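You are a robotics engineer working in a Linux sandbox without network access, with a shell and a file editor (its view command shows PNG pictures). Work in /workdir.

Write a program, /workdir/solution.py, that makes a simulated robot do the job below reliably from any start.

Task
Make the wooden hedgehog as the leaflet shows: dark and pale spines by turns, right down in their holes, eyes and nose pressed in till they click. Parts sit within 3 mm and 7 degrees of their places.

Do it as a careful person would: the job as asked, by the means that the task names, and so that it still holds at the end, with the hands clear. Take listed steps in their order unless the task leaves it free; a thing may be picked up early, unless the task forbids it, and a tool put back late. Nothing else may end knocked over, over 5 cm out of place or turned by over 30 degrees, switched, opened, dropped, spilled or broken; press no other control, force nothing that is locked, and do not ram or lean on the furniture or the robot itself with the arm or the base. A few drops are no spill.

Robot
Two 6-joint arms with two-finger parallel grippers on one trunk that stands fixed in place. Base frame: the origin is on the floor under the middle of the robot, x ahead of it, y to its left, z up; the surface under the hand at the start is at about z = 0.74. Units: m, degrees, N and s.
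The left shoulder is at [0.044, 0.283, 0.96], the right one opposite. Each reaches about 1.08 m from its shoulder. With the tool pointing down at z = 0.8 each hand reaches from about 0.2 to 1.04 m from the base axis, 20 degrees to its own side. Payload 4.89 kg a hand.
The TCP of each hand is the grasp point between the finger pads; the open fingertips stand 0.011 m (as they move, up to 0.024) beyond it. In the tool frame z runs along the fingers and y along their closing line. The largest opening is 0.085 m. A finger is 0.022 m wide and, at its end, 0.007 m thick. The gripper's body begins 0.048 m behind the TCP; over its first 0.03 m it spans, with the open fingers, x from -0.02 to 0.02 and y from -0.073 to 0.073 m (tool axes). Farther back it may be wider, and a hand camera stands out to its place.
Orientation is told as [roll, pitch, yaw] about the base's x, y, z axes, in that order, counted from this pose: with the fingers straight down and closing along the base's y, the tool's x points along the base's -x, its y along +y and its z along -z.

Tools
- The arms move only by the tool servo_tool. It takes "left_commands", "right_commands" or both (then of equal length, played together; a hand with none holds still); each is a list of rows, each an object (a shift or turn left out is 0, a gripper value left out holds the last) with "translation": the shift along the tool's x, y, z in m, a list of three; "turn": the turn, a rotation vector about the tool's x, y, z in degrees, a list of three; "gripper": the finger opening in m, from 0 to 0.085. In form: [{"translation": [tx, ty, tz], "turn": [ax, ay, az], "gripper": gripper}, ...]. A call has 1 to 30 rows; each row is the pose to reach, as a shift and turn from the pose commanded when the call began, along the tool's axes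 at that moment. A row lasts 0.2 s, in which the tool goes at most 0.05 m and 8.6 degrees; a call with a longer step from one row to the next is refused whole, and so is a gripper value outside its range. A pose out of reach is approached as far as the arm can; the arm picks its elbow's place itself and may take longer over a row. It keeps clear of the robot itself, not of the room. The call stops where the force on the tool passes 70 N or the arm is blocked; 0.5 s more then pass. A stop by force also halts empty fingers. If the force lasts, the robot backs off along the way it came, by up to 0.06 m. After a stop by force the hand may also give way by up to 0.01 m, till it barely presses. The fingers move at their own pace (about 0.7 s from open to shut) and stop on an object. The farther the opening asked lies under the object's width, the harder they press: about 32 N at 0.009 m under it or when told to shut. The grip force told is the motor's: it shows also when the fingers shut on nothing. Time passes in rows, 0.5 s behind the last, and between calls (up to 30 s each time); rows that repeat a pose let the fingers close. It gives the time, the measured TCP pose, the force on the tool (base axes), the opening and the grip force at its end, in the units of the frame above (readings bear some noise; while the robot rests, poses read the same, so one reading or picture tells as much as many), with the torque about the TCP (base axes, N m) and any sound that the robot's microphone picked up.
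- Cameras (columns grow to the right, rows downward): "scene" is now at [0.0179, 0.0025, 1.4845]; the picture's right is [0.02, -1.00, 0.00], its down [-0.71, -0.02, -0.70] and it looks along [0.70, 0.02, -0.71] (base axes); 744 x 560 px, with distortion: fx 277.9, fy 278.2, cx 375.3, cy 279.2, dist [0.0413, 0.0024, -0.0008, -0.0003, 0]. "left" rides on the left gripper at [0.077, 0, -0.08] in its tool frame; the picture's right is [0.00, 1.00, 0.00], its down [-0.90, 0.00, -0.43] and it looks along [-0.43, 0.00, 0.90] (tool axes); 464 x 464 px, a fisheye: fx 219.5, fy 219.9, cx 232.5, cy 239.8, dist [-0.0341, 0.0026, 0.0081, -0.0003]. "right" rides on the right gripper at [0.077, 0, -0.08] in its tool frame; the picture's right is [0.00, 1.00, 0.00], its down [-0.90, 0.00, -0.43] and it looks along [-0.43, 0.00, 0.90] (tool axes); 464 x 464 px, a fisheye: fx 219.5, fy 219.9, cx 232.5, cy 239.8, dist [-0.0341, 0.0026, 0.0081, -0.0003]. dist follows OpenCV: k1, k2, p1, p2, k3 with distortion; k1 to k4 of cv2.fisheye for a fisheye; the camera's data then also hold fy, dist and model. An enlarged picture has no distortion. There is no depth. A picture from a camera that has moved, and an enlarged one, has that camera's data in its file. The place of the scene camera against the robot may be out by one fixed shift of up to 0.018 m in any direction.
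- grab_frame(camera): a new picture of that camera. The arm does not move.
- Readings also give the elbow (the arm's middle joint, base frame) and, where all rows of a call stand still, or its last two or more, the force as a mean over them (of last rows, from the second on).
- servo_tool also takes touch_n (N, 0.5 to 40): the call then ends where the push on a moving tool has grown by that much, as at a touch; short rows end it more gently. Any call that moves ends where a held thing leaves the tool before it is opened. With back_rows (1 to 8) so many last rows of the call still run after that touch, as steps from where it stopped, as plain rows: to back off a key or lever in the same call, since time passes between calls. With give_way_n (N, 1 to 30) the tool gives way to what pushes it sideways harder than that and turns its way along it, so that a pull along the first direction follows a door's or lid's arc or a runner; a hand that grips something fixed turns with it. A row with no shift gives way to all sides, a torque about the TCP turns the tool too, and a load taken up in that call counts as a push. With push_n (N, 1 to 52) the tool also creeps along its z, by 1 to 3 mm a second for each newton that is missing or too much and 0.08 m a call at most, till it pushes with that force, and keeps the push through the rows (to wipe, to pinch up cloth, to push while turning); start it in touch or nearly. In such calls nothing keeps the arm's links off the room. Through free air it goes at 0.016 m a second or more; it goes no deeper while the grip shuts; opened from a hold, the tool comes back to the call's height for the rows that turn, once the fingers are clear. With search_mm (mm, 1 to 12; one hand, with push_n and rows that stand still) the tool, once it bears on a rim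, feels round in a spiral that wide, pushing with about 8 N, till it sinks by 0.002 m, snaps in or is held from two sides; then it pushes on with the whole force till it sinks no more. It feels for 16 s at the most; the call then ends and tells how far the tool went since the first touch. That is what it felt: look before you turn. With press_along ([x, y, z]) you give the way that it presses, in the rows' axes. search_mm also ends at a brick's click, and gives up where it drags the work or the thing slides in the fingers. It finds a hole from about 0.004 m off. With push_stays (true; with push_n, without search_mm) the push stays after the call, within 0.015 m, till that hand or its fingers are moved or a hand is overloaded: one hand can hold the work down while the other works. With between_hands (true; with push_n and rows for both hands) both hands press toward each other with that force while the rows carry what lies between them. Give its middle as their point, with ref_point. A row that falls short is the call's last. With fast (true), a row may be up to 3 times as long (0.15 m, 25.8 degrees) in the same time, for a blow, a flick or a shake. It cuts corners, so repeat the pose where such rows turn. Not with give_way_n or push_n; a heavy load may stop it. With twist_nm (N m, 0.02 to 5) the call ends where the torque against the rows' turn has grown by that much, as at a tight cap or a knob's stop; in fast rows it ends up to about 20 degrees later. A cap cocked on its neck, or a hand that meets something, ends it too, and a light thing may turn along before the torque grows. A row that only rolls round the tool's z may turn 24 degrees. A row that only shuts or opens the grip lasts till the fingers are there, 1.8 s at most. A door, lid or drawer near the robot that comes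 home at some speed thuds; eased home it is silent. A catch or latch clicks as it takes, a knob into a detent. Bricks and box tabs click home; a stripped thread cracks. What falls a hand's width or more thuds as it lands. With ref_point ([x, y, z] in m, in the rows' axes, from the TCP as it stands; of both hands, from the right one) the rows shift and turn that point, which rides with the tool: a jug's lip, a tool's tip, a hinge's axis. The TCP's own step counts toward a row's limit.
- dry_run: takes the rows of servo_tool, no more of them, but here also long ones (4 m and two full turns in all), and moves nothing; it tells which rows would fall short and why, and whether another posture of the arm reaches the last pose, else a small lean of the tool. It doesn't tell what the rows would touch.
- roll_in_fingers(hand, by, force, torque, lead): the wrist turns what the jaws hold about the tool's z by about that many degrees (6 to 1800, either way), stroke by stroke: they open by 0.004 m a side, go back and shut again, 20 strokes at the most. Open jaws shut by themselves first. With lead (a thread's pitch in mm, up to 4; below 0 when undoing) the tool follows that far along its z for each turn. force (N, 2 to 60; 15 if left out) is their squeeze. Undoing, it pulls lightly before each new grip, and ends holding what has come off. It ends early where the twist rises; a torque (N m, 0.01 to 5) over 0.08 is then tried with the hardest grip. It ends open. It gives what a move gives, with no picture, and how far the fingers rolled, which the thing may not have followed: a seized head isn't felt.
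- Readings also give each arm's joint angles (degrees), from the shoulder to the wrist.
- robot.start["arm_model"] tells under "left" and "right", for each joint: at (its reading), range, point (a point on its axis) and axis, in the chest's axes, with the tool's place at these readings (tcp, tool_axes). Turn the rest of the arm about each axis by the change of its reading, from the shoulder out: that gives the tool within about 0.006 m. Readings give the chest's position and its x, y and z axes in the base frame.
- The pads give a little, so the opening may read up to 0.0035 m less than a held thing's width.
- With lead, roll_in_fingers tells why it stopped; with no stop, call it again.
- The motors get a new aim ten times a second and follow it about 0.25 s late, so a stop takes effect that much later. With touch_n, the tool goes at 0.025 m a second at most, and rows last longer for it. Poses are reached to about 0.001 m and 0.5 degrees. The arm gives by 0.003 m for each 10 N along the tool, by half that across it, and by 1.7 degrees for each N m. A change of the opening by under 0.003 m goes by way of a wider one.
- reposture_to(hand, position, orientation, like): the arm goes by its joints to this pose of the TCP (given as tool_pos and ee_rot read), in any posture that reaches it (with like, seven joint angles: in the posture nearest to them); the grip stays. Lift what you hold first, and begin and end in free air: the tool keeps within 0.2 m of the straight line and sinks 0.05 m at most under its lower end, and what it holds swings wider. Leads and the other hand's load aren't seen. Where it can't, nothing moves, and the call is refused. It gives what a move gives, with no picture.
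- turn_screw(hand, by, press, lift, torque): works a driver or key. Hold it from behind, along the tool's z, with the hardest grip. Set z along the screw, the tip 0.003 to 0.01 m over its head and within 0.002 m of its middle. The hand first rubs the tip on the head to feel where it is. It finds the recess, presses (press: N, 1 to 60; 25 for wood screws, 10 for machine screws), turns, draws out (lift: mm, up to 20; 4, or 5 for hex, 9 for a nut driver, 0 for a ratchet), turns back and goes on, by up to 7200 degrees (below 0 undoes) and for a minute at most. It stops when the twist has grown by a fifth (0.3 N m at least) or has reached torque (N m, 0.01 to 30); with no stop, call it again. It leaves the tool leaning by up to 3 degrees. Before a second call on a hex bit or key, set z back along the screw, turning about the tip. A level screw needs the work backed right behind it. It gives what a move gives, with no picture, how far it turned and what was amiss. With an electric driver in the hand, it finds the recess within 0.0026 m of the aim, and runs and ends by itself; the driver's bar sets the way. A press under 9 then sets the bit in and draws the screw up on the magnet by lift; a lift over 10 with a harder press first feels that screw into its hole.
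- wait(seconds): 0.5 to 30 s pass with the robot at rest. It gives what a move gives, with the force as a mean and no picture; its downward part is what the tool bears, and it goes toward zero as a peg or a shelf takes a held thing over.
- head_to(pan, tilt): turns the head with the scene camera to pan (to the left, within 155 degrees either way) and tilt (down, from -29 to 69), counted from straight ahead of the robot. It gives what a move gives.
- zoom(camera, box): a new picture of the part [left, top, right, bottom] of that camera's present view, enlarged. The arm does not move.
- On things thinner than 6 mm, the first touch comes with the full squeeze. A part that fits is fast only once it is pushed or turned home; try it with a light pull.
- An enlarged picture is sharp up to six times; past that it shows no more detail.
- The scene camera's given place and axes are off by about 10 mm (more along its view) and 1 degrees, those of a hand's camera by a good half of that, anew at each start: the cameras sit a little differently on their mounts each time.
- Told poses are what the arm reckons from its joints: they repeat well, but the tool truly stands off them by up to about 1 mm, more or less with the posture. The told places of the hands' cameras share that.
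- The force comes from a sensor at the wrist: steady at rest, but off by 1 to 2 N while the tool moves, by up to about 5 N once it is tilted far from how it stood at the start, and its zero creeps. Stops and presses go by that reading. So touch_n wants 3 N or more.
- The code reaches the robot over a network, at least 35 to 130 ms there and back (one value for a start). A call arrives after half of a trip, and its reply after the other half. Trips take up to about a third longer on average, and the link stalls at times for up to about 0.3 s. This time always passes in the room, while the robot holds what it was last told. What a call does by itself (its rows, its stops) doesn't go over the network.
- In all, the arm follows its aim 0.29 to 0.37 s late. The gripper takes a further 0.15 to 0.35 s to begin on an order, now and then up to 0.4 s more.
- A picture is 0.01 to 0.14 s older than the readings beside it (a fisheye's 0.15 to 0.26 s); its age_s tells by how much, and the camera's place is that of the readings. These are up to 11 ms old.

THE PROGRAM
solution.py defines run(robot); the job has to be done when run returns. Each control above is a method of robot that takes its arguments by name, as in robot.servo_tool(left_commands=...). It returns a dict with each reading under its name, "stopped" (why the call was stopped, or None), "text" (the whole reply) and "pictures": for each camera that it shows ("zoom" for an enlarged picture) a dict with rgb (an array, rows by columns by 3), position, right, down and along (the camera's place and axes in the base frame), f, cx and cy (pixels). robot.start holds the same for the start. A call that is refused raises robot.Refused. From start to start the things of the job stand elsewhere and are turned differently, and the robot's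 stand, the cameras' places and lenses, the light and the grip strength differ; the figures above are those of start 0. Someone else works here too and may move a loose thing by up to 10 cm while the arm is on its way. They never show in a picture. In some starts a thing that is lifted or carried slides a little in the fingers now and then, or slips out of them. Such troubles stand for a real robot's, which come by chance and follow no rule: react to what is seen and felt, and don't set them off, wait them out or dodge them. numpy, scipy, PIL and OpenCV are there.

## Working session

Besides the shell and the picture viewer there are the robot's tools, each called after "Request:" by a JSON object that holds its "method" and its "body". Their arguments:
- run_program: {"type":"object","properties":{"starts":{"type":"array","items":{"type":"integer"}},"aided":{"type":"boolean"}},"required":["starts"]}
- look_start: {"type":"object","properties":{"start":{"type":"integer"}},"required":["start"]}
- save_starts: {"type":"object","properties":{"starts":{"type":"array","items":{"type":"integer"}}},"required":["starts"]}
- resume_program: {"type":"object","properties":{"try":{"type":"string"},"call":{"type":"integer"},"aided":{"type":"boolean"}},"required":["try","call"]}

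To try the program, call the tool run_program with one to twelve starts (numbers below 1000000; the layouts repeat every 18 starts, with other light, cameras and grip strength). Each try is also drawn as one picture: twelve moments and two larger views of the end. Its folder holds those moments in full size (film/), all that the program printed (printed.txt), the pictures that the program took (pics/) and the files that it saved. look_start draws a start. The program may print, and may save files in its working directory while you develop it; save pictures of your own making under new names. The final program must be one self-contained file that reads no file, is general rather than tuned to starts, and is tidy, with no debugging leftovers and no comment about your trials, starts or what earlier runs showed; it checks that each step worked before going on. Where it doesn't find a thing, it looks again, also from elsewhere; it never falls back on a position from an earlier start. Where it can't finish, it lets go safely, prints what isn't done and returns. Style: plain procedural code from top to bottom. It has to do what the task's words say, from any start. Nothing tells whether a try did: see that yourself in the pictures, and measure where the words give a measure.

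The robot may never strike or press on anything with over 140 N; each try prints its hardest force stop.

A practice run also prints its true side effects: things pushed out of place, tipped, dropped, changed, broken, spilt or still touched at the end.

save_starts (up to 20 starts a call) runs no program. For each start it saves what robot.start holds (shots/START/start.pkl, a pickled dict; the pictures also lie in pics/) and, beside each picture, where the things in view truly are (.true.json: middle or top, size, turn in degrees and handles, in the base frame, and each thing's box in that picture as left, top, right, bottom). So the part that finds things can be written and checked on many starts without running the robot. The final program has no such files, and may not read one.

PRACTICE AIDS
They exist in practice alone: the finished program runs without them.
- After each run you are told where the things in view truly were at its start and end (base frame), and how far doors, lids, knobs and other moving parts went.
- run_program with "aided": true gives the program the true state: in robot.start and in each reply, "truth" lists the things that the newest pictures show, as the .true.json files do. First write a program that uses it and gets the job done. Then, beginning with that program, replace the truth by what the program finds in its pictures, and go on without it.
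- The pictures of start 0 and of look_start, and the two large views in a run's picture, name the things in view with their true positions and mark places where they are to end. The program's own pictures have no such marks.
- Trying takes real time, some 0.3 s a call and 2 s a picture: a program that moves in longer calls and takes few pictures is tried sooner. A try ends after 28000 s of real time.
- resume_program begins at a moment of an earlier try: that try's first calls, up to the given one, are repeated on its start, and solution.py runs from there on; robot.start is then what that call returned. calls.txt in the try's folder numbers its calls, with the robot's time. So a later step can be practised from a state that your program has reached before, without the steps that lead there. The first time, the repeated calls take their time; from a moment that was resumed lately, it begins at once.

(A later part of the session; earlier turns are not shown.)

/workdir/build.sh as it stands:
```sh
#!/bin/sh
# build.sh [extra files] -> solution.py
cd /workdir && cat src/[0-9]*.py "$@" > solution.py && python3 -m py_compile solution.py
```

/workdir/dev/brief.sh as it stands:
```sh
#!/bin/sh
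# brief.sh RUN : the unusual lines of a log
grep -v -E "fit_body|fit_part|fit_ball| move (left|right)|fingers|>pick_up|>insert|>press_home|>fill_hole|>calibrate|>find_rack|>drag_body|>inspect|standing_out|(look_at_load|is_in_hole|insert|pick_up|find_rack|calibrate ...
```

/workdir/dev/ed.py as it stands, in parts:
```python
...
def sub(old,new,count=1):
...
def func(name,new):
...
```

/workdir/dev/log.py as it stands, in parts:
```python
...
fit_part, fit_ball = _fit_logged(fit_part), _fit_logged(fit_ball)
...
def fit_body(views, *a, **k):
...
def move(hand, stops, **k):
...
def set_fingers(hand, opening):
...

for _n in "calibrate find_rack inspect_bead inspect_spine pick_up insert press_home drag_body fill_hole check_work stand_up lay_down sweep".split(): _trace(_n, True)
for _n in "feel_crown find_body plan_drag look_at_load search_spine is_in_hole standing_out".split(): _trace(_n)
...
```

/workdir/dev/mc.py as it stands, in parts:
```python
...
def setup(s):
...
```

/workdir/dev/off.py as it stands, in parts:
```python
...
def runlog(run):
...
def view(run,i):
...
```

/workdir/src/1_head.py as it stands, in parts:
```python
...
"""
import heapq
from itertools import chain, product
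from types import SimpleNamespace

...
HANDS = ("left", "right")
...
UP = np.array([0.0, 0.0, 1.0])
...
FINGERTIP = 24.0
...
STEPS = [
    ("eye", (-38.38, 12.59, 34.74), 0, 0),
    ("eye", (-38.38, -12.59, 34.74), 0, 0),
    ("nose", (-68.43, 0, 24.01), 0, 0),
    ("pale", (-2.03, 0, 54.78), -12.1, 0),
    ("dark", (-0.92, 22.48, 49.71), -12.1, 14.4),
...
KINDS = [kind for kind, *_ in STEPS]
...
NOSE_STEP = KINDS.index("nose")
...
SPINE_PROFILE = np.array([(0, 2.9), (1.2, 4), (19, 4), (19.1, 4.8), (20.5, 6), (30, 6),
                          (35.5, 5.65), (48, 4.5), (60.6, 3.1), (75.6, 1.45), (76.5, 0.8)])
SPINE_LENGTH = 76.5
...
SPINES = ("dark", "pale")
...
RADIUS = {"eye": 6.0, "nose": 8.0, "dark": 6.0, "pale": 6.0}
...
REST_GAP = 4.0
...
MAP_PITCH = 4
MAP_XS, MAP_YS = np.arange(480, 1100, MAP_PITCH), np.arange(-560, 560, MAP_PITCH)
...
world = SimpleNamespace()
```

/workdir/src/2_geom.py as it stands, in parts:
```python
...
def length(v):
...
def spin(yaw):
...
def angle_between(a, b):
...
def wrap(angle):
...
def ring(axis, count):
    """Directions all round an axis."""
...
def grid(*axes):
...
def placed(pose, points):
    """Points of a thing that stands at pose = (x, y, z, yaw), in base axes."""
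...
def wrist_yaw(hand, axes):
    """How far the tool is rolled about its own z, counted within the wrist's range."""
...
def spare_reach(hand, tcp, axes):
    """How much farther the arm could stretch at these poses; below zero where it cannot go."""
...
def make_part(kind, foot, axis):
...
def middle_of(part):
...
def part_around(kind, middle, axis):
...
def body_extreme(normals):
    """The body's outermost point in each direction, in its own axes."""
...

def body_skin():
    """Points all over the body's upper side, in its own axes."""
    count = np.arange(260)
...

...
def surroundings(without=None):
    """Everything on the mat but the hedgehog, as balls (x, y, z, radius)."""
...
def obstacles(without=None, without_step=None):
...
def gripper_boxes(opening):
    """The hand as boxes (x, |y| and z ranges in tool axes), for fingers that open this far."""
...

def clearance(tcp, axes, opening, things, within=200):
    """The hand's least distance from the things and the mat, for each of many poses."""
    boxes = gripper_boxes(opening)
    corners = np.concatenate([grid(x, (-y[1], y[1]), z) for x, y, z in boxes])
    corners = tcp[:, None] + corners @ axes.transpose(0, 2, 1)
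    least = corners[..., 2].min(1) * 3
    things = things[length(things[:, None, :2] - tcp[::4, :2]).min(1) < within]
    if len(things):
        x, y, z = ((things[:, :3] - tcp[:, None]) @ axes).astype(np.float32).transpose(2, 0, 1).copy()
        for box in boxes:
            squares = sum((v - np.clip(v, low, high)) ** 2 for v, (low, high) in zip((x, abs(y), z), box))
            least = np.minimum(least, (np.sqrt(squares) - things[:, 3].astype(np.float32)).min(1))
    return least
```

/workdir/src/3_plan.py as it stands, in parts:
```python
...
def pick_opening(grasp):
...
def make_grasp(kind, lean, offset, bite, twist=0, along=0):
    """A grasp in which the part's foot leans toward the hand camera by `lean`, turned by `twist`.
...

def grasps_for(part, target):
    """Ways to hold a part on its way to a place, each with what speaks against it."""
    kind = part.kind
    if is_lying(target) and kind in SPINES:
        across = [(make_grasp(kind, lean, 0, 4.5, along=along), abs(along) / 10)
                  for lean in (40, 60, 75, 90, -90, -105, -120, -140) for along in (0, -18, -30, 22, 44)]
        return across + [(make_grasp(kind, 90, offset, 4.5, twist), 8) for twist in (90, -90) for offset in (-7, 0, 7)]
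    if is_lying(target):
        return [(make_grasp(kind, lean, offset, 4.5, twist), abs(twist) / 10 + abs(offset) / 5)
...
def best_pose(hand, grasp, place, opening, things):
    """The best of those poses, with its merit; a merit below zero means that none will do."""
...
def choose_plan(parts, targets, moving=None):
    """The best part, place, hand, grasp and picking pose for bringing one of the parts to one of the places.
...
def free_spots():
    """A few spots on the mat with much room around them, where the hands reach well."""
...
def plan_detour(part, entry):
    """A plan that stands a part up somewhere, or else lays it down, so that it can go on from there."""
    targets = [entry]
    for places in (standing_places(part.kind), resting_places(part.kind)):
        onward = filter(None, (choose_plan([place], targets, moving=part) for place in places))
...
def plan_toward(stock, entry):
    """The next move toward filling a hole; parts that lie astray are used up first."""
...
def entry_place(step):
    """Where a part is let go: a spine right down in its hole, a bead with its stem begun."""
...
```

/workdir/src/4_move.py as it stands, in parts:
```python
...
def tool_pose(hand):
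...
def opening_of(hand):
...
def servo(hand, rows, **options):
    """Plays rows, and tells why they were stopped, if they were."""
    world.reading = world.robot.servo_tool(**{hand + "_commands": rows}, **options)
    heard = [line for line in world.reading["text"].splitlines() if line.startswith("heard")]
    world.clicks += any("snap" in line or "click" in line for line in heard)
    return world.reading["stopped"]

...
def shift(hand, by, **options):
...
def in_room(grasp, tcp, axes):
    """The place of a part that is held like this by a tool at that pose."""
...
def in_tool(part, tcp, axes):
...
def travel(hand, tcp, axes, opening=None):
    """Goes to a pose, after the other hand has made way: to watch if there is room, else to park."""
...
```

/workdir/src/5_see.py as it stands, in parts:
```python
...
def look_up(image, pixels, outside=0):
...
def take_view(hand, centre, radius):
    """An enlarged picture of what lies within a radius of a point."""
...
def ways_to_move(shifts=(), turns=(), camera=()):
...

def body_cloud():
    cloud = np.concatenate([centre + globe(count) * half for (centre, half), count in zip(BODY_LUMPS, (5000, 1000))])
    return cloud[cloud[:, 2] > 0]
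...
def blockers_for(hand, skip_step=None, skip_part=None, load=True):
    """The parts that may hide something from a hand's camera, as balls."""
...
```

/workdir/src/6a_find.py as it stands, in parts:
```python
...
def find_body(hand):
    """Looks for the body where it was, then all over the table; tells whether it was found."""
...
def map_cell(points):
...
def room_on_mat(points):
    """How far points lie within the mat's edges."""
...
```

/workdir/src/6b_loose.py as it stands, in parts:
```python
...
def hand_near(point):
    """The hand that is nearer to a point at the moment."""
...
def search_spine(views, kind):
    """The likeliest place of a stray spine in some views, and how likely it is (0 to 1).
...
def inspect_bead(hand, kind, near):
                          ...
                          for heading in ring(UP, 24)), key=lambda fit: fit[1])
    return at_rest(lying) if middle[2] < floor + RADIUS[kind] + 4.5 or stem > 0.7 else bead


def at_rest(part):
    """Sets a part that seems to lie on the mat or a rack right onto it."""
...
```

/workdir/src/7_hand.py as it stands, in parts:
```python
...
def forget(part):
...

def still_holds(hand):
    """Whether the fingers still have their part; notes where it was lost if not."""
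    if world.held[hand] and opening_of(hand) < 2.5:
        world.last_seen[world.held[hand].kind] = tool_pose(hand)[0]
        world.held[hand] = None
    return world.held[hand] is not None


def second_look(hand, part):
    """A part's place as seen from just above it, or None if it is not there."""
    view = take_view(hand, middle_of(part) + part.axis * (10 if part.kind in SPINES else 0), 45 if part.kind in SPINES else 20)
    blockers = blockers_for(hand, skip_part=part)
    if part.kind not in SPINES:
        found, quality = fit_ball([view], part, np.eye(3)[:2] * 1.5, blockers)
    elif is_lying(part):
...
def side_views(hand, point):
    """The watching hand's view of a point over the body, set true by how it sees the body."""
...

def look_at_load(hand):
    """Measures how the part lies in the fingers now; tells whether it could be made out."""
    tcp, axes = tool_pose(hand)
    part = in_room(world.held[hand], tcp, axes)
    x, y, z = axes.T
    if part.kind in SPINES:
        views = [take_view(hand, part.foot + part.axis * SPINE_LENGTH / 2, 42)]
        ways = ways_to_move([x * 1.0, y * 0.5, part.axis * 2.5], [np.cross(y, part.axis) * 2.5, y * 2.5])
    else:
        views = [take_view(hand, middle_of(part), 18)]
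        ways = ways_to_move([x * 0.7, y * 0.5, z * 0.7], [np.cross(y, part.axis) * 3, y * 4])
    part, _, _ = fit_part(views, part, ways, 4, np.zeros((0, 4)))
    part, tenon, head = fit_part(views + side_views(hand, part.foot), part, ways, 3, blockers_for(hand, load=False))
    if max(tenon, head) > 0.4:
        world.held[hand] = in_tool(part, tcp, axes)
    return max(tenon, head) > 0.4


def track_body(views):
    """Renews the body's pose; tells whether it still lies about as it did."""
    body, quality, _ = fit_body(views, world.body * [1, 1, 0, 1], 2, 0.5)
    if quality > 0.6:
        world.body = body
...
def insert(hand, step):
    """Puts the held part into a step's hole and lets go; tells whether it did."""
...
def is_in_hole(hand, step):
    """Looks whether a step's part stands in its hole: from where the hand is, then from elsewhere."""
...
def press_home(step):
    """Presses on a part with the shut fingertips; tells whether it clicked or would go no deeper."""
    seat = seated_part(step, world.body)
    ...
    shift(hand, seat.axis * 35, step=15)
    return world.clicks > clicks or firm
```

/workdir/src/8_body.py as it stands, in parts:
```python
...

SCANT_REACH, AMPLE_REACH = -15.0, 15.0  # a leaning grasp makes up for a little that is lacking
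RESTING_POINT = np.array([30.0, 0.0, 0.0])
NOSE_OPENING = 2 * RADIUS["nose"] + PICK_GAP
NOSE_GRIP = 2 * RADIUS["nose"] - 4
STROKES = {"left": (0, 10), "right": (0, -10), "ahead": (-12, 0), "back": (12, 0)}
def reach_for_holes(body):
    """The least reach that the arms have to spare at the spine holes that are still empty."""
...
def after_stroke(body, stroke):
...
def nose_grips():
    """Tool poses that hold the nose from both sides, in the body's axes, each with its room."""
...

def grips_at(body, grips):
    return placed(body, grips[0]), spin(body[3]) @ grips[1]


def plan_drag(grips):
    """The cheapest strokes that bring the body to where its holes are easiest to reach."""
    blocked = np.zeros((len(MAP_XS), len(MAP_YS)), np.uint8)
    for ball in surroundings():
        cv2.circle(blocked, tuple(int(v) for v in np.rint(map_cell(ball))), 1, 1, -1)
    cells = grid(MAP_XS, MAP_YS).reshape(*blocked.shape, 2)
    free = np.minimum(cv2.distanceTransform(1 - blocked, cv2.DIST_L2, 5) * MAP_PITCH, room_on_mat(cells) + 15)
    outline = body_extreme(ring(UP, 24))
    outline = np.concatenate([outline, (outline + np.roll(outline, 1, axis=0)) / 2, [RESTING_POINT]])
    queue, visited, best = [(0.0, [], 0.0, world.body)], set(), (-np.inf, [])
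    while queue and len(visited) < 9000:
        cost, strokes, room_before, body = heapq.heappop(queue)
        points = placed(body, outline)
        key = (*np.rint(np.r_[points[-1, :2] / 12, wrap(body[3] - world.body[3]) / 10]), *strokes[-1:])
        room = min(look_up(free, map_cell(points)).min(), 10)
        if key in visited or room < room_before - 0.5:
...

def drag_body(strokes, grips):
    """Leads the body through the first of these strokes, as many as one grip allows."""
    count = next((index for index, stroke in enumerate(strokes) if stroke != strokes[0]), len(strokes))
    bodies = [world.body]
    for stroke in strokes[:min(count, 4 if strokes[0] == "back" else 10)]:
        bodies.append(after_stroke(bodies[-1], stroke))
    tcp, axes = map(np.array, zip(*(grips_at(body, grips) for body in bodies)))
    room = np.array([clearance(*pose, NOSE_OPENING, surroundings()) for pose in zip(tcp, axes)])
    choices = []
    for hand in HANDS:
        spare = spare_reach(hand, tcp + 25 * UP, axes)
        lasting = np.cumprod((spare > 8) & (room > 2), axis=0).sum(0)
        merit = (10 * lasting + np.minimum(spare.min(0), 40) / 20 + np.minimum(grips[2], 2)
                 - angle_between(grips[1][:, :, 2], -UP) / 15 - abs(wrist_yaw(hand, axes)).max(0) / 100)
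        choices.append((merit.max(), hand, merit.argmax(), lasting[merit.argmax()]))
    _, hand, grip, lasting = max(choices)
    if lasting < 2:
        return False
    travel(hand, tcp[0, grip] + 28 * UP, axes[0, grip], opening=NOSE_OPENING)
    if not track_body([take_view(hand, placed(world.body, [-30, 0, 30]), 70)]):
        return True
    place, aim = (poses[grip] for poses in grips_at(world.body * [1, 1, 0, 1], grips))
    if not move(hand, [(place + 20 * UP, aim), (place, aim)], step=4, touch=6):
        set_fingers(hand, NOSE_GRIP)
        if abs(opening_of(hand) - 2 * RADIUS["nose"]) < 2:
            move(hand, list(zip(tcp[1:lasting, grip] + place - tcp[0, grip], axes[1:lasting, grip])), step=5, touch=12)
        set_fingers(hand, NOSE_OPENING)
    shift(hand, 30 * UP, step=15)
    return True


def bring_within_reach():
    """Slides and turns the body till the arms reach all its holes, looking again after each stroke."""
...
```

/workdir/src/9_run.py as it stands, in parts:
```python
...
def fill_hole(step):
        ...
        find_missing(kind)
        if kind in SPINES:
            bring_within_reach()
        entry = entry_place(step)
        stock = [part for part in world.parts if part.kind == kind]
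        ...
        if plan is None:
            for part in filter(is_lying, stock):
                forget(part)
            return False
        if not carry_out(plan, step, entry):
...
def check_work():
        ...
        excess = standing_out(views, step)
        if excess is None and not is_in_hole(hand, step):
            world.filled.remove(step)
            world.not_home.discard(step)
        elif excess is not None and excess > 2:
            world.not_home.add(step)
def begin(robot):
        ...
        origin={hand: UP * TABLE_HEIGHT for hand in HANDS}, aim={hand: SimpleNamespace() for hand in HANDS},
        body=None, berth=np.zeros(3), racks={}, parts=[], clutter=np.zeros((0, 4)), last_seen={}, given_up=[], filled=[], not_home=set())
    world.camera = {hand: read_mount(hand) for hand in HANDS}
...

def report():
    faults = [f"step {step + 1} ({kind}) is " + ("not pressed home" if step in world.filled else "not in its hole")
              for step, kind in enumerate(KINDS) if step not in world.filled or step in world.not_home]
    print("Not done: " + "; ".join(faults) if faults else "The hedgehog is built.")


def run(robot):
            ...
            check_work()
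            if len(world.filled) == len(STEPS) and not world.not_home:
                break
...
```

```bash
cd /workdir && cat > /tmp/e.py <<'EOF'
exec(open('/workdir/dev/ed.py').read())
sub('''    return at_rest(lying) if middle[2] < floor + RADIUS[kind] + 4.5 or stem > 0.7 else bead
''','''    if middle[2] > floor + RADIUS[kind] + 4.5:
        return lying if stem > 0.7 else bead
    return at_rest(lying) if stem > 0.5 else part_around(kind, np.r_[middle[:2], floor + RADIUS[kind]], -UP)
''')
sub('''def grasps_for(part, target):
    """Ways to hold a part on its way to a place, each with what speaks against it."""
    kind = part.kind
''','''def is_on_its_head(part):
    return part.axis[2] < -0.99


def grasps_for(part, target):
    """Ways to hold a part on its way to a place, each with what speaks against it."""
    kind = part.kind
    if is_on_its_head(part):
        return [(make_grasp(kind, lean, offset, 3.5), 0) for lean in (135, -135) for offset in (-7.5, 7.5)]
''')
sub('''    targets = [entry]
    for places''','''    if is_on_its_head(part):
        spots = [spot + UP * (RADIUS[part.kind] + REST_GAP) for spot in free_spots()]
        return choose_plan([part], [part_around(part.kind, spot, way - UP) for spot in spots for way in ring(UP, 4)])
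    targets = [entry]
    for places''')
sub('''    heard = [line for line in world.reading["text"].splitlines() if line.startswith("heard")]
    world.clicks += any("snap" in line or "click" in line for line in heard)
''','''    heard = " ".join(line for line in world.reading["text"].splitlines() if line.startswith("heard"))
    world.clicks += heard.count("snap") + heard.count("click") - heard.count("pop")
''')
sub('''    """Plays rows, and tells why they were stopped, if they were."""''','''    """Plays rows, counts the beads that are heard to click in or pop out, and tells of any stop."""''')
sub('''    return world.clicks > clicks or firm
''','''    all_clicked = world.clicks >= sum(KINDS[other] not in SPINES for other in world.filled)
    return world.clicks > clicks or firm and (all_clicked or seat.kind in SPINES)
''')
sub('''tells whether it clicked or would go no deeper."""''','''tells whether it clicked, or was home already."""''')
func('still_holds','''
def still_holds(hand):
    """Whether the fingers still have their part; notes where it was lost, or that a spine slid to its taper."""
    held, radius = world.held[hand], opening_of(hand) / 2
    if held and radius < 1.2:
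        world.last_seen[held.kind] = tool_pose(hand)[0]
        world.held[hand] = None
    elif held and held.kind in SPINES and held.axis[2] < -0.8 and radius < 5.4:
        station = np.interp(radius, *SPINE_PROFILE[:4:-1, ::-1].T)
        slide = station + (held.foot[2] - FINGERTIP) / held.axis[2]
        if slide > 6:
            held.foot -= held.axis * slide
    return world.held[hand] is not None
''')
func('look_at_load','''
def look_at_load(hand):
    """Measures how the part lies in the fingers now; tells whether it could be made out."""
    tcp, axes = tool_pose(hand)
    part = in_room(world.held[hand], tcp, axes)
    x, y, z = axes.T
    if part.kind in SPINES:
        views = [take_view(hand, part.foot + part.axis * SPINE_LENGTH / 2, 42)]
        ways = ways_to_move([x * 1.0, y * 0.5, part.axis * 2.5], [np.cross(y, part.axis) * 2.5, y * 2.5])
        guesses = [make_part(part.kind, part.foot + part.axis * slide, part.axis) for slide in (0, -7, 7, 14)]
    else:
        views = [take_view(hand, middle_of(part), 18)]
        ways = ways_to_move([x * 0.7, y * 0.5, z * 0.7], [np.cross(y, part.axis) * 3, y * 4])
        guesses = [part]
    fits = (fit_part(views, guess, ways, 4, np.zeros((0, 4))) for guess in guesses)
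    part, _, _ = max(fits, key=lambda fit: min(fit[2], 0.88))
    part, tenon, head = fit_part(views + side_views(hand, part.foot), part, ways, 3, blockers_for(hand, load=False))
    made_out = tenon > 0.45 or part.kind in SPINES and head > 0.45
    if made_out:
        world.held[hand] = in_tool(part, tcp, axes)
    return made_out
''')
func('grips_at','''
def grips_at(body, grips):
    return placed(body, grips[0]), spin(body[3]) @ grips[1]


def usable_grips(body, grips, things, margin):
    """For each hand, which of the grips it can take with a margin of reach and room."""
    tcp, axes = grips_at(body, grips)
    usable = np.array([spare_reach(hand, tcp + 25 * UP, axes) > 4 * margin for hand in HANDS])
    return usable & (usable.any() and clearance(tcp, axes, NOSE_OPENING, things, 100) > margin)


def shortfall(body, strays):
    """What a place of the body lacks in reach, in room from the mat's edge and in room from stray parts."""
    outline = placed(body, body_outline())
    gaps = [length(outline - middle_of(part)).min() for part in strays]
    return (max(AMPLE_REACH - reach_for_holes(body), 0) + max(10 - room_on_mat(outline).min(), 0)
            + max(AMPLE_ROOM - min(gaps, default=AMPLE_ROOM), 0))
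''')
func('plan_drag','''
def plan_drag(grips, strays):
    """The cheapest strokes that bring the body to a place that lacks nothing, or else little."""
    things = surroundings()
    tall = things[things[:, 2] > 30]
    blocked = np.zeros((len(MAP_XS), len(MAP_YS)), np.uint8)
    for ball in things:
        cv2.circle(blocked, tuple(int(v) for v in np.rint(map_cell(ball))), 1, 1, -1)
    cells = grid(MAP_XS, MAP_YS).reshape(*blocked.shape, 2)
    free = np.minimum(cv2.distanceTransform(1 - blocked, cv2.DIST_L2, 5) * MAP_PITCH, room_on_mat(cells) + 15)
    queue, visited, best = [(0.0, [], 0.0, world.body)], set(), (np.inf, [])
    while queue and len(visited) < 9000 and queue[0][0] / 2 < best[0]:
        cost, strokes, room_before, body = heapq.heappop(queue)
        key = (*np.rint(placed(body, RESTING_POINT)[:2] / 12), round(wrap(body[3] - world.body[3]) / 10), *strokes[-1:])
        room = min(look_up(free, map_cell(placed(body, body_outline()))).min(), 10)
        if key in visited or room < room_before - 0.5:
            continue
        visited.add(key)
        if strokes and not usable_grips(body, grips, tall, 4).any():
            continue
        best = min(best, (shortfall(body, strays) + cost / 2, strokes))
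        for stroke in STROKES:
            effort = 1 if strokes[-1:] == [stroke] else 7
            heapq.heappush(queue, (cost + effort, strokes + [stroke], room, after_stroke(body, stroke)))
    return best[1]
''')
func('drag_body','''
def drag_body(strokes, grips):
    """Leads the body through the first of these strokes, as many as one grip allows; tells whether it did."""
    count = next((index for index, stroke in enumerate(strokes) if stroke != strokes[0]), len(strokes))
    bodies = [world.body]
    for stroke in strokes[:min(count, 4 if strokes[0] == "back" else 10)]:
        bodies.append(after_stroke(bodies[-1], stroke))
    tcp, axes = map(np.array, zip(*(grips_at(body, grips) for body in bodies)))
    usable = [usable_grips(body, grips, surroundings(), 2) for body in bodies]
    choices = []
    for hand, lasting in zip(HANDS, np.cumprod(usable, axis=0).sum(0)):
        merit = (10 * lasting + np.minimum(spare_reach(hand, tcp, axes).min(0), 40) / 20 + np.minimum(grips[2], 2)
                 - angle_between(grips[1][:, :, 2], -UP) / 15 - abs(wrist_yaw(hand, axes)).max(0) / 100)
        choices.append((merit.max(), hand, merit.argmax(), lasting[merit.argmax()]))
    _, hand, grip, lasting = max(choices)
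    if lasting < 2 or travel(hand, tcp[0, grip] + 28 * UP, axes[0, grip], opening=NOSE_OPENING):
        return False
    body, quality, _ = fit_body([take_view(hand, placed(world.body, [-30, 0, 30]), 70)], world.body, 2)
    if quality < 0.45:
        return False
    place, aim = (poses[grip] for poses in grips_at(body * [1, 1, 0, 1], grips))
    if not move(hand, [(place + 20 * UP, aim), (place, aim)], step=4, touch=6):
        set_fingers(hand, NOSE_GRIP)
    gripped = abs(opening_of(hand) - 2 * RADIUS["nose"]) < 2
    if gripped:
        move(hand, list(zip(tcp[1:lasting, grip] + place - tcp[0, grip], axes[1:lasting, grip])), step=5, touch=12)
    set_fingers(hand, NOSE_OPENING)
    shift(hand, 30 * UP, step=15)
    return gripped
''')
func('bring_within_reach','''
def move_body(strays):
    """Slides and turns the body till the arms can get at its holes and at stray parts, looking after each stroke."""
    outcomes = []
    while (NOSE_STEP in world.filled and shortfall(world.body, strays) > BEARABLE_SHORTFALL
           and len(outcomes) < 14 and outcomes[-2:] != [False, False]):
        grips = nose_grips()
        strokes = plan_drag(grips, strays)
        if not strokes:
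            break
        outcomes.append(drag_body(strokes, grips))
        find_body(hand_near(world.body[:3]))
    if outcomes and not press_home(NOSE_STEP):
        world.not_home.add(NOSE_STEP)
''')
sub('''SCANT_REACH, AMPLE_REACH = -15.0, 15.0  # a leaning grasp makes up for a little that is lacking
''','''AMPLE_REACH, AMPLE_ROOM = 15.0, 90.0
BEARABLE_SHORTFALL = 30.0  # a leaning grasp makes up for this much
''')
sub('''def body_skin():''','''@cache
def body_outline():
    corners = body_extreme(ring(UP, 24))
    return np.concatenate([corners + (np.roll(corners, 1, axis=0) - corners) * share for share in np.arange(5) / 5])


@cache
def body_skin():''')
sub('''def body_cloud():''','''@cache
def body_cloud():''')
sub('''import heapq
''','''import heapq
from functools import cache
''')
sub('''        if kind in SPINES:
            bring_within_reach()
''','')
sub('''            for part in filter(is_lying, stock):
                forget(part)
''','''            strays = list(filter(is_lying, stock))
            move_body(strays)
            for part in strays:
                forget(part)
''')
func('build','''
def open_steps():
    return [step for step in range(len(STEPS)) if step not in world.filled or step in world.not_home]


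def reopen_if_gone(step):
    if not is_in_hole(hand_near(world.body[:3]), step):
        world.filled.remove(step)
        world.not_home.discard(step)


def take_step(step):
    """Fills a step's hole if it is empty, and presses its part home if that is due."""
    if step not in world.filled and fill_hole(step):
        world.filled.append(step)
        if KINDS[step] not in SPINES:
            world.not_home.add(step)
    if step in world.not_home:
        if press_home(step):
            world.not_home.remove(step)
        else:
            reopen_if_gone(step)


def build():
    """Takes the leaflet's steps that are still open, in their order, each up to three times."""
    tried = []
    while steps := [step for step in open_steps() if tried.count(step) < 3]:
        tried.append(steps[0])
        take_step(steps[0])
        if steps[0] == NOSE_STEP and NOSE_STEP not in open_steps():
            move_body([])
''')
sub('''        if excess is None and not is_in_hole(hand, step):
            world.filled.remove(step)
            world.not_home.discard(step)
        elif excess is not None and excess > 2:''','''        if excess is None:
            reopen_if_gone(step)
        elif excess > 2:''')
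sub('berth=np.zeros(3), ','')
func('report','''
def report():
    faults = [f"{KINDS[step]} part {step + 1} is not " + ("pressed home" if step in world.filled else "in its hole")
              for step in open_steps()]
    print("Not done: " + "; ".join(faults) if faults else "The hedgehog is built.")
''')
sub('if len(world.filled) == len(STEPS) and not world.not_home:','if not open_steps():')
sub('stand_up lay_down sweep','stand_up lay_down')
EOF
python3 /tmp/e.py; ./build.sh; python3 --version; cat > /tmp/d.py <<'EOF'
exec(open('/workdir/dev/mc.py').read())
from itertools import groupby
def sim(strays):
    r0=shortfall(world.body,strays); out=[]; t=time.time()
    while shortfall(world.body,strays)>BEARABLE_SHORTFALL and len(out)<14:
        st=plan_drag(nose_grips(),strays)
        if not st: break
        k,v=next(groupby(st)); n=min(len(list(v)),4 if k=='back' else 10); out.append(k[0]+str(n))
        for _ in range(n): world.body=after_stroke(world.body,k)
        world.body=world.body+world.chance.normal(0,1,4)*[2,2,0,2]
    print('%.0f'%r0,' '.join(out),world.body.round(),'lack %.0f reach %.0f'%(shortfall(world.body,strays),reach_for_holes(world.body)),'%.1fs'%(time.time()-t))
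for s in range(18):
    setup(s); world.filled=[0,1,2]; print(s,end=' '); sim([])
for run,k,t in (('021_start2','dark',528),('021_start15','pale',929)):
    L=runlog(run); i=max(j for j,z in enumerate(L) if z['state']['reading']['time']<=t+.6)
    vs=[view(run,i-1),view(run,i)]; s,sc=search_spine(vs,k); s=at_rest(s); world.parts.insert(0,s)
    sim([s]); p=plan_toward([s],entry_place(14 if k=='pale' else 5)); print(p and (p.hand,p.grasp,p.merit))
EOF
python3 /tmp/d.py
```

```text
Python 3.13.15
Still running in the background as job /tmp/bash_jobs.1000/e4531fb62069 (pid 5301).
```

```bash
cat /tmp/bash_jobs.1000/e4531fb62069/stdout /tmp/bash_jobs.1000/e4531fb62069/stderr | cut -c1-200
```

```text
Python 3.13.15
0 84 r1 b4 [708. -67.   0. 156.] lack 28 reach -13 0.5s
1 135 a4 r7 b4 r1 b4 l4 [ 731.   51.    0. -126.] lack 11 reach 4 54.6s
2 126 l9 b4 [715.  -9.   0. 160.] lack 2 reach 13 0.8s
3 187 a7 l4 b2 l10 r3 l2 b4 b3 [700. -40.   0. 139.] lack 0 reach 17 30.0s
4 14  [722.   9.   0. 173.] lack 14 reach 1 0.0s
5 187 a4 l10 b4 l5 [725.  54.   0. 240.] lack 8 reach 9 31.6s
6 189 l10 b2 l2 l1 l2 r1 b4 b3 r2 [741.  13.   0. 154.] lack 20 reach -3 102.9s
7 60 b1 r5 [ 742.  -21.    0. -209.] lack 15 reach -0 15.4s
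8 184 l3 a5 l10 a2 l10 l2 r1 l1 b4 b3 [748.  14.   0. 160.] lack 15 reach 0 127.4s
9 147 r6 b3 r8 l1 b4 b4 [ 693.  -62.    0. -207.] lack 10 reach 5 20.3s
10 77 r10 r1 b4 [ 692.  -47.    0. -210.] lack 0 reach 21 1.6s
11 134 r10 r7 b4 [ 730.   -6.    0. -190.] lack 26 reach -11 5.8s
12 177 a2 l10 l5 b4 [735.  22.   0. 152.] lack 22 reach -7 11.0s
13 204 l5 a9 r10 a1 a1 r5 b4 b4 [ 733.  -16.    0. -204.] lack 23 reach 1 93.7s
14 21  [718.   4.   0. 132.] lack 21 reach -6 0.0s
15 188 a6 l10 [717.   8.   0. 128.] lack 25 reach -10 3.1s
16 245 l1 a3 l10 l6 b4 b2 [741.  61.   0. 183.] lack 23 reach -3 76.1s
17 145 r8 l2 r1 b4 b4 l2 [ 753.  -27.    0. -213.] lack 24 reach -9 73.0s
78 r5 a9 l7 [796. -80.  -0. 183.] lack 5 reach 13 15.6s
('right', namespace(kind='dark', foot=array([20.91,  0.  , 38.24]), axis=array([-0.85,  0.  , -0.53])), np.float64(23.718439194907056))
252 l3 a7 l8 [748. -24.  -0. 144.] lack 0 reach 75 1.9s
None
```

```bash
cd /workdir && cat > /tmp/e.py <<'EOF'
exec(open('/workdir/dev/ed.py').read())
sub('''        return across + [(make_grasp(kind, 90, offset, 4.5, twist), 8) for twist in (90, -90) for offset in (-7, 0, 7)]
''','''        by_the_ends = [(make_grasp(kind, 90, offset, 4.5, side * (90 - skew)), 8 + abs(offset + skew) / 3)
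                       for side in (1, -1) for offset, skew in ((0, 0), (7, 0), (-7, 0), (7, 7), (-7, -7))]
        return across + by_the_ends
''')
func('clearance','''
def clearance(tcp, axes, opening, things, within=200):
    """The hand's least distance from the things and the mat, for each of many poses."""
    boxes = gripper_boxes(opening)
    spans = boxes.copy()
    spans[:, 1, 0] = -boxes[:, 1, 1]
    least = 3 * (tcp[:, 2] + (spans * axes[:, None, 2, :, None]).min(3).sum(2).min(1))
    middle = tcp[:, :2].mean(0)
    things = things[length(things[:, :2] - middle) < within + length(tcp[:, :2] - middle).max()]
    if len(things):
        x, y, z = ((things[:, :3] - tcp[:, None]) @ axes).astype(np.float32).transpose(2, 0, 1).copy()
        squares = np.inf
        for box in boxes:
            squares = np.minimum(squares, sum((v - v.clip(*span)) ** 2 for v, span in zip((x, abs(y), z), box)))
        least = np.minimum(least, (np.sqrt(squares) - things[:, 3]).min(1))
    return least
''')
EOF
python3 /tmp/e.py; tail -c 200 src/2_geom.py | cat -A | tail -4; cat > /tmp/t.py <<'EOF'
exec(open('/workdir/dev/mc.py').read())
import cProfile,pstats
run,k,t='021_start15','pale',929
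L=runlog(run); i=max(j for j,z in enumerate(L) if z['state']['reading']['time']<=t+.6)
vs=[view(run,i-1),view(run,i)]; s,sc=search_spine(vs,k); s=at_rest(s); world.parts.insert(0,s); world.body=np.array([748.,-24,0,144])
things=obstacles(s)
for hand in HANDS: print(hand,[round(float(best_pose(hand,g,s,pick_opening(g),things).merit),1) for g,_ in grasps_for(s,s)][40:])
t=time.time(); p=plan_toward([s],entry_place(14)); print(p and (p.hand,p.grasp,p.merit),time.time()-t)
setup(7); world.filled=[0,1,2]; g=nose_grips(); print(len(g[0]),len(surroundings()))
cProfile.run('plan_drag(g,[])','/tmp/p'); pstats.Stats('/tmp/p').sort_stats('cumtime').print_stats(10)
EOF
python3 /tmp/t.py | cut -c1-150
```

```text
        least = np.minimum(least, (np.sqrt(squares) - things[:, 3]).min(1))$
    return least$
$
$
left [-2.0, -1.4, -2.0, 14.8, -2.0, -2.0, -2.0, -2.0, -2.0, -1.1]
right [-2.0, -1.4, -2.0, 14.1, -2.0, -2.0, -2.0, -2.0, -2.0, -1.1]
('left', namespace(kind='pale', foot=array([10.41, 37.96,  9.2 ]), axis=array([-0.12, -0.99, -0.  ])), np.float64(12.540467466231128)) 4.2112600803375
34 1981
Wed Dec 23 19:02:23 2026    /tmp/p

         12068560 function calls in 9.820 seconds

   Ordered by: cumulative time
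   List reduced from 136 to 10 due to restriction <10>

   ncalls  tottime  percall  cumtime  percall filename:lineno(function)
        1    0.000    0.000    9.820    9.820 {built-in method builtins.exec}
        1    0.008    0.008    9.820    9.820 <string>:1(<module>)
        1    0.167    0.167    9.812    9.812 /workdir/src/8_body.py:63(plan_drag)
    23170    0.677    0.000    4.634    0.000 /workdir/src/2_geom.py:66(spare_reach)
     5793    0.022    0.000    4.294    0.001 /workdir/src/8_body.py:55(shortfall)
     5793    0.096    0.000    4.117    0.001 /workdir/src/8_body.py:13(reach_for_holes)
     5792    0.075    0.000    4.024    0.001 /workdir/src/8_body.py:48(usable_grips)
    57926    0.226    0.000    2.820    0.000 /workdir/src/2_geom.py:25(angle_between)
```

```bash
cd /workdir && ls && wc -l src/*.py && cat build.sh && cat dev/log.py && cat /tmp/drop.py; cat dev/b2.sh
```

```text
__pycache__
build.sh
dev
lm.py
mont.py
pics
runs
shots
solution.py
src
start0
  101 src/1_head.py
  218 src/2_geom.py
  175 src/3_plan.py
  143 src/4_move.py
  323 src/5_see.py
  164 src/6a_find.py
  245 src/6b_loose.py
  301 src/7_hand.py
  133 src/8_body.py
  118 src/9_run.py
 1921 total
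#!/bin/sh
# build.sh [extra files] -> solution.py
cd /workdir && cat src/[0-9]*.py "$@" > solution.py && python3 -m py_compile solution.py

# ======== development logging ========
import pickle, time, traceback, copy, inspect as _insp
np.set_printoptions(precision=1, suppress=True, linewidth=200)
DEV = SimpleNamespace(views=[], truth=None, t0=time.time(), n=0, depth=0)

def _f(v):
    if isinstance(v, SimpleNamespace):
        if hasattr(v, "rgb"): return "v%d" % v.id
        if hasattr(v, "put"): return "%s %s -> %s g%s %s m%.1f" % (v.hand, _f(v.part), _f(v.target), _f(v.grasp), _f(v.axes), v.merit)
        if hasattr(v, "foot"): return "%s%s%s" % (v.kind, _f(middle_of(v)), _f(np.degrees(np.arcsin(v.axis[:2]))))
        return "{" + " ".join("%s=%s" % (k, _f(x)) for k, x in v.__dict__.items()) + "}"
    if isinstance(v, np.ndarray):
        if v.shape == (3, 3): return "R" + _f(Rotation.from_matrix(v @ FINGERS_DOWN).as_euler("xyz", degrees=True))
        return "[" + " ".join("%.1f" % x for x in v) + "]" if v.ndim == 1 and v.size < 13 else "."
    if isinstance(v, (float, np.floating)): return "%.2f" % v
    if isinstance(v, (list, tuple)): return "(" + ",".join(_f(x) for x in v[:8]) + ")"
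    return str(v)[:70]

def say(*a):
    with open("log.txt", "a") as f:
        print("%4.0f" % world.reading["time"], " " * DEV.depth, *[x if isinstance(x, str) else _f(x) for x in a], file=f)

def _trace(name, enter=False):
    if name not in globals(): return
    fn = globals()[name]
    def w(*a, **k):
        if enter: say(">" + name, *a)
        DEV.depth += 1
        try: r = fn(*a, **k)
        finally: DEV.depth -= 1
        say(name, *(() if enter else a), "->", r)
        return r
    globals()[name] = w

def _truth(name, near=None):
    T = [t for t in DEV.truth or [] if name in t["name"]]
    out = [np.r_[np.array(t["centre"]) * 1000 - [0, 0, 740], t.get("yaw", 0), t.get("tilt", 0)] for t in T]
    return out if near is None or not out else min(out, key=lambda o: length(o[:3] - near))

_make_view = make_view
def make_view(hand, picture, target):
    v = _make_view(hand, picture, target)
    v.id = len(DEV.views)
    state = copy.deepcopy({k: x for k, x in world.__dict__.items() if k not in ("robot", "reading", "camera", "clutter", "chance")})
    state["clutter"] = world.clutter
    state["reading"] = {k: x for k, x in world.reading.items() if k not in ("pictures", "arm_model", "truth")}
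    state["camera"] = {h: SimpleNamespace(error=c.error.copy(), mat_colour=c.mat_colour, place=c.place, axes=c.axes) for h, c in world.camera.items()}
    DEV.views.append(dict(hand=hand, target=target, picture=dict(picture), state=state, truth=DEV.truth, dots=[], tag=[f.function for f in _insp.stack()[2:7] if f.function not in ("w", "look_at")][0]))
    return v

_fit_shape = fit_shape
def fit_shape(views, shape, pivot, ways, reaches, blockers, solid=False):
    m, p = _fit_shape(views, shape, pivot, ways, reaches, blockers, solid)
    for v in views:
        dots = []
        for cloud, _ in shape:
            c = moved(cloud, pivot, m)
            dots.append(project(v, contour(project(v, c, m[6:]), c, 6)[0], m[6:]))
        DEV.views[v.id]["dots"].append((np.concatenate(dots).astype(np.float32), share_on_edges(p), pivot))
    return m, p

_NAMES = {"dark": "walnut", "pale": "maple", "eye": "eye", "nose": "nose"}
def _fit_logged(fn):
    def w(views, part, *a, **k):
        r = fn(views, part, *a, **k)
        if _insp.stack()[1].function not in ("<genexpr>", "<listcomp>"):
            c = r[0].foot + r[0].axis * {"eye": 10, "nose": 12.5}.get(part.kind, 38.25)
            t = _truth(_NAMES[part.kind], c)
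            say(fn.__name__, views, r, "by", r[0].foot - part.foot, *(("ERR", c - t[:3], "tilt %.0f/%.0f" % (angle_between(r[0].axis, UP), t[4])) if len(t) else ()))
        return r
    return w
fit_part, fit_ball = _fit_logged(fit_part), _fit_logged(fit_ball)

_fit_body = fit_body
def fit_body(views, *a, **k):
    r = _fit_body(views, *a, **k)
    say("fit_body", views, "->", r[:2], *_truth("body"))
    return r

_move = move
def move(hand, stops, **k):
    r = _move(hand, stops, **k)
    p, R = tool_pose(hand)
    e, a = p - stops[-1][0], length(turn_vector(R.T @ stops[-1][1]))
    extra = [l for l in world.reading["text"].split("\n") if "reach" in l or "heard" in l]
    if r or k.get("touch") or length(e) > 2.5 or extra or DEV.verbose:
        say("move", hand, p, R, "off", e, a, "F", np.array(world.reading[hand + "_ft_force"]), "w", opening_of(hand), (r or "")[:60], " ".join(extra)[:100])
    return r
DEV.verbose = False

_set_fingers = set_fingers
def set_fingers(hand, opening):
    _set_fingers(hand, opening)
    say("fingers", opening, "->", opening_of(hand), "F", np.array(world.reading[hand + "_ft_force"]), world.reading[hand + "_grasp_force"], " ".join(l for l in world.reading["text"].split("\n") if "heard" in l))

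for _n in "calibrate find_rack inspect_bead inspect_spine pick_up insert press_home drag_body fill_hole check_work stand_up lay_down".split(): _trace(_n, True)
for _n in "feel_crown find_body plan_drag look_at_load search_spine is_in_hole standing_out".split(): _trace(_n)

_servo = servo
DEV.drop, DEV.rng = 0.0, None
def servo(hand, rows, **options):
    if DEV.rng is None: DEV.rng = np.random.default_rng(int(world.robot.start["pictures"]["left"]["rgb"].sum()) + DEV.seed)
    if world.held[hand] and not options and len(rows) > 3 and DEV.rng.random() < DEV.drop * len(rows) / 25:
        k = DEV.rng.integers(len(rows) - 2); w = opening_of(hand)
        _servo(hand, [dict(r, gripper=min(w + 9, 85) / 1000) if i >= k else r for i, r in enumerate(rows[:k + 3])])
        _servo(hand, [{"gripper": 0}])
        say("INJECTED DROP")
        return "the held thing left the tool"
    return _servo(hand, rows, **options)
DEV.seed = 0

class _Spy:
    def __init__(self, robot): self._r = robot
    def __getattr__(self, n):
        f = getattr(self._r, n)
        if n != "zoom": return f
        def z(**k):
            r = f(**k); DEV.truth = r.get("truth"); return r
        return z

_run = run
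def run(robot):
    try:
        _run(_Spy(robot))
    except Exception:
        print(traceback.format_exc())
    pickle.dump(DEV.views, open("log.pkl", "wb"))
    say("cams", *[world.camera[h].error for h in HANDS], *world.origin.values())
    print("END filled", len(world.filled), "views", len(DEV.views), "robot %.0fs real %.0fs" % (world.reading["time"], time.time() - DEV.t0))

DEV.drop = 0.25
#!/bin/sh
# very brief log
for r in "$@"; do echo "== $r"; /workdir/dev/brief.sh $r 110 | grep -v -E "search_spine|check_work|feel_crown|cams|>lay|>stand" | sed -E 's/\(\.,\.,\.\)//; s/ +/ /g' | uniq -f1 -c | sed -E 's/^ +//'; done
```

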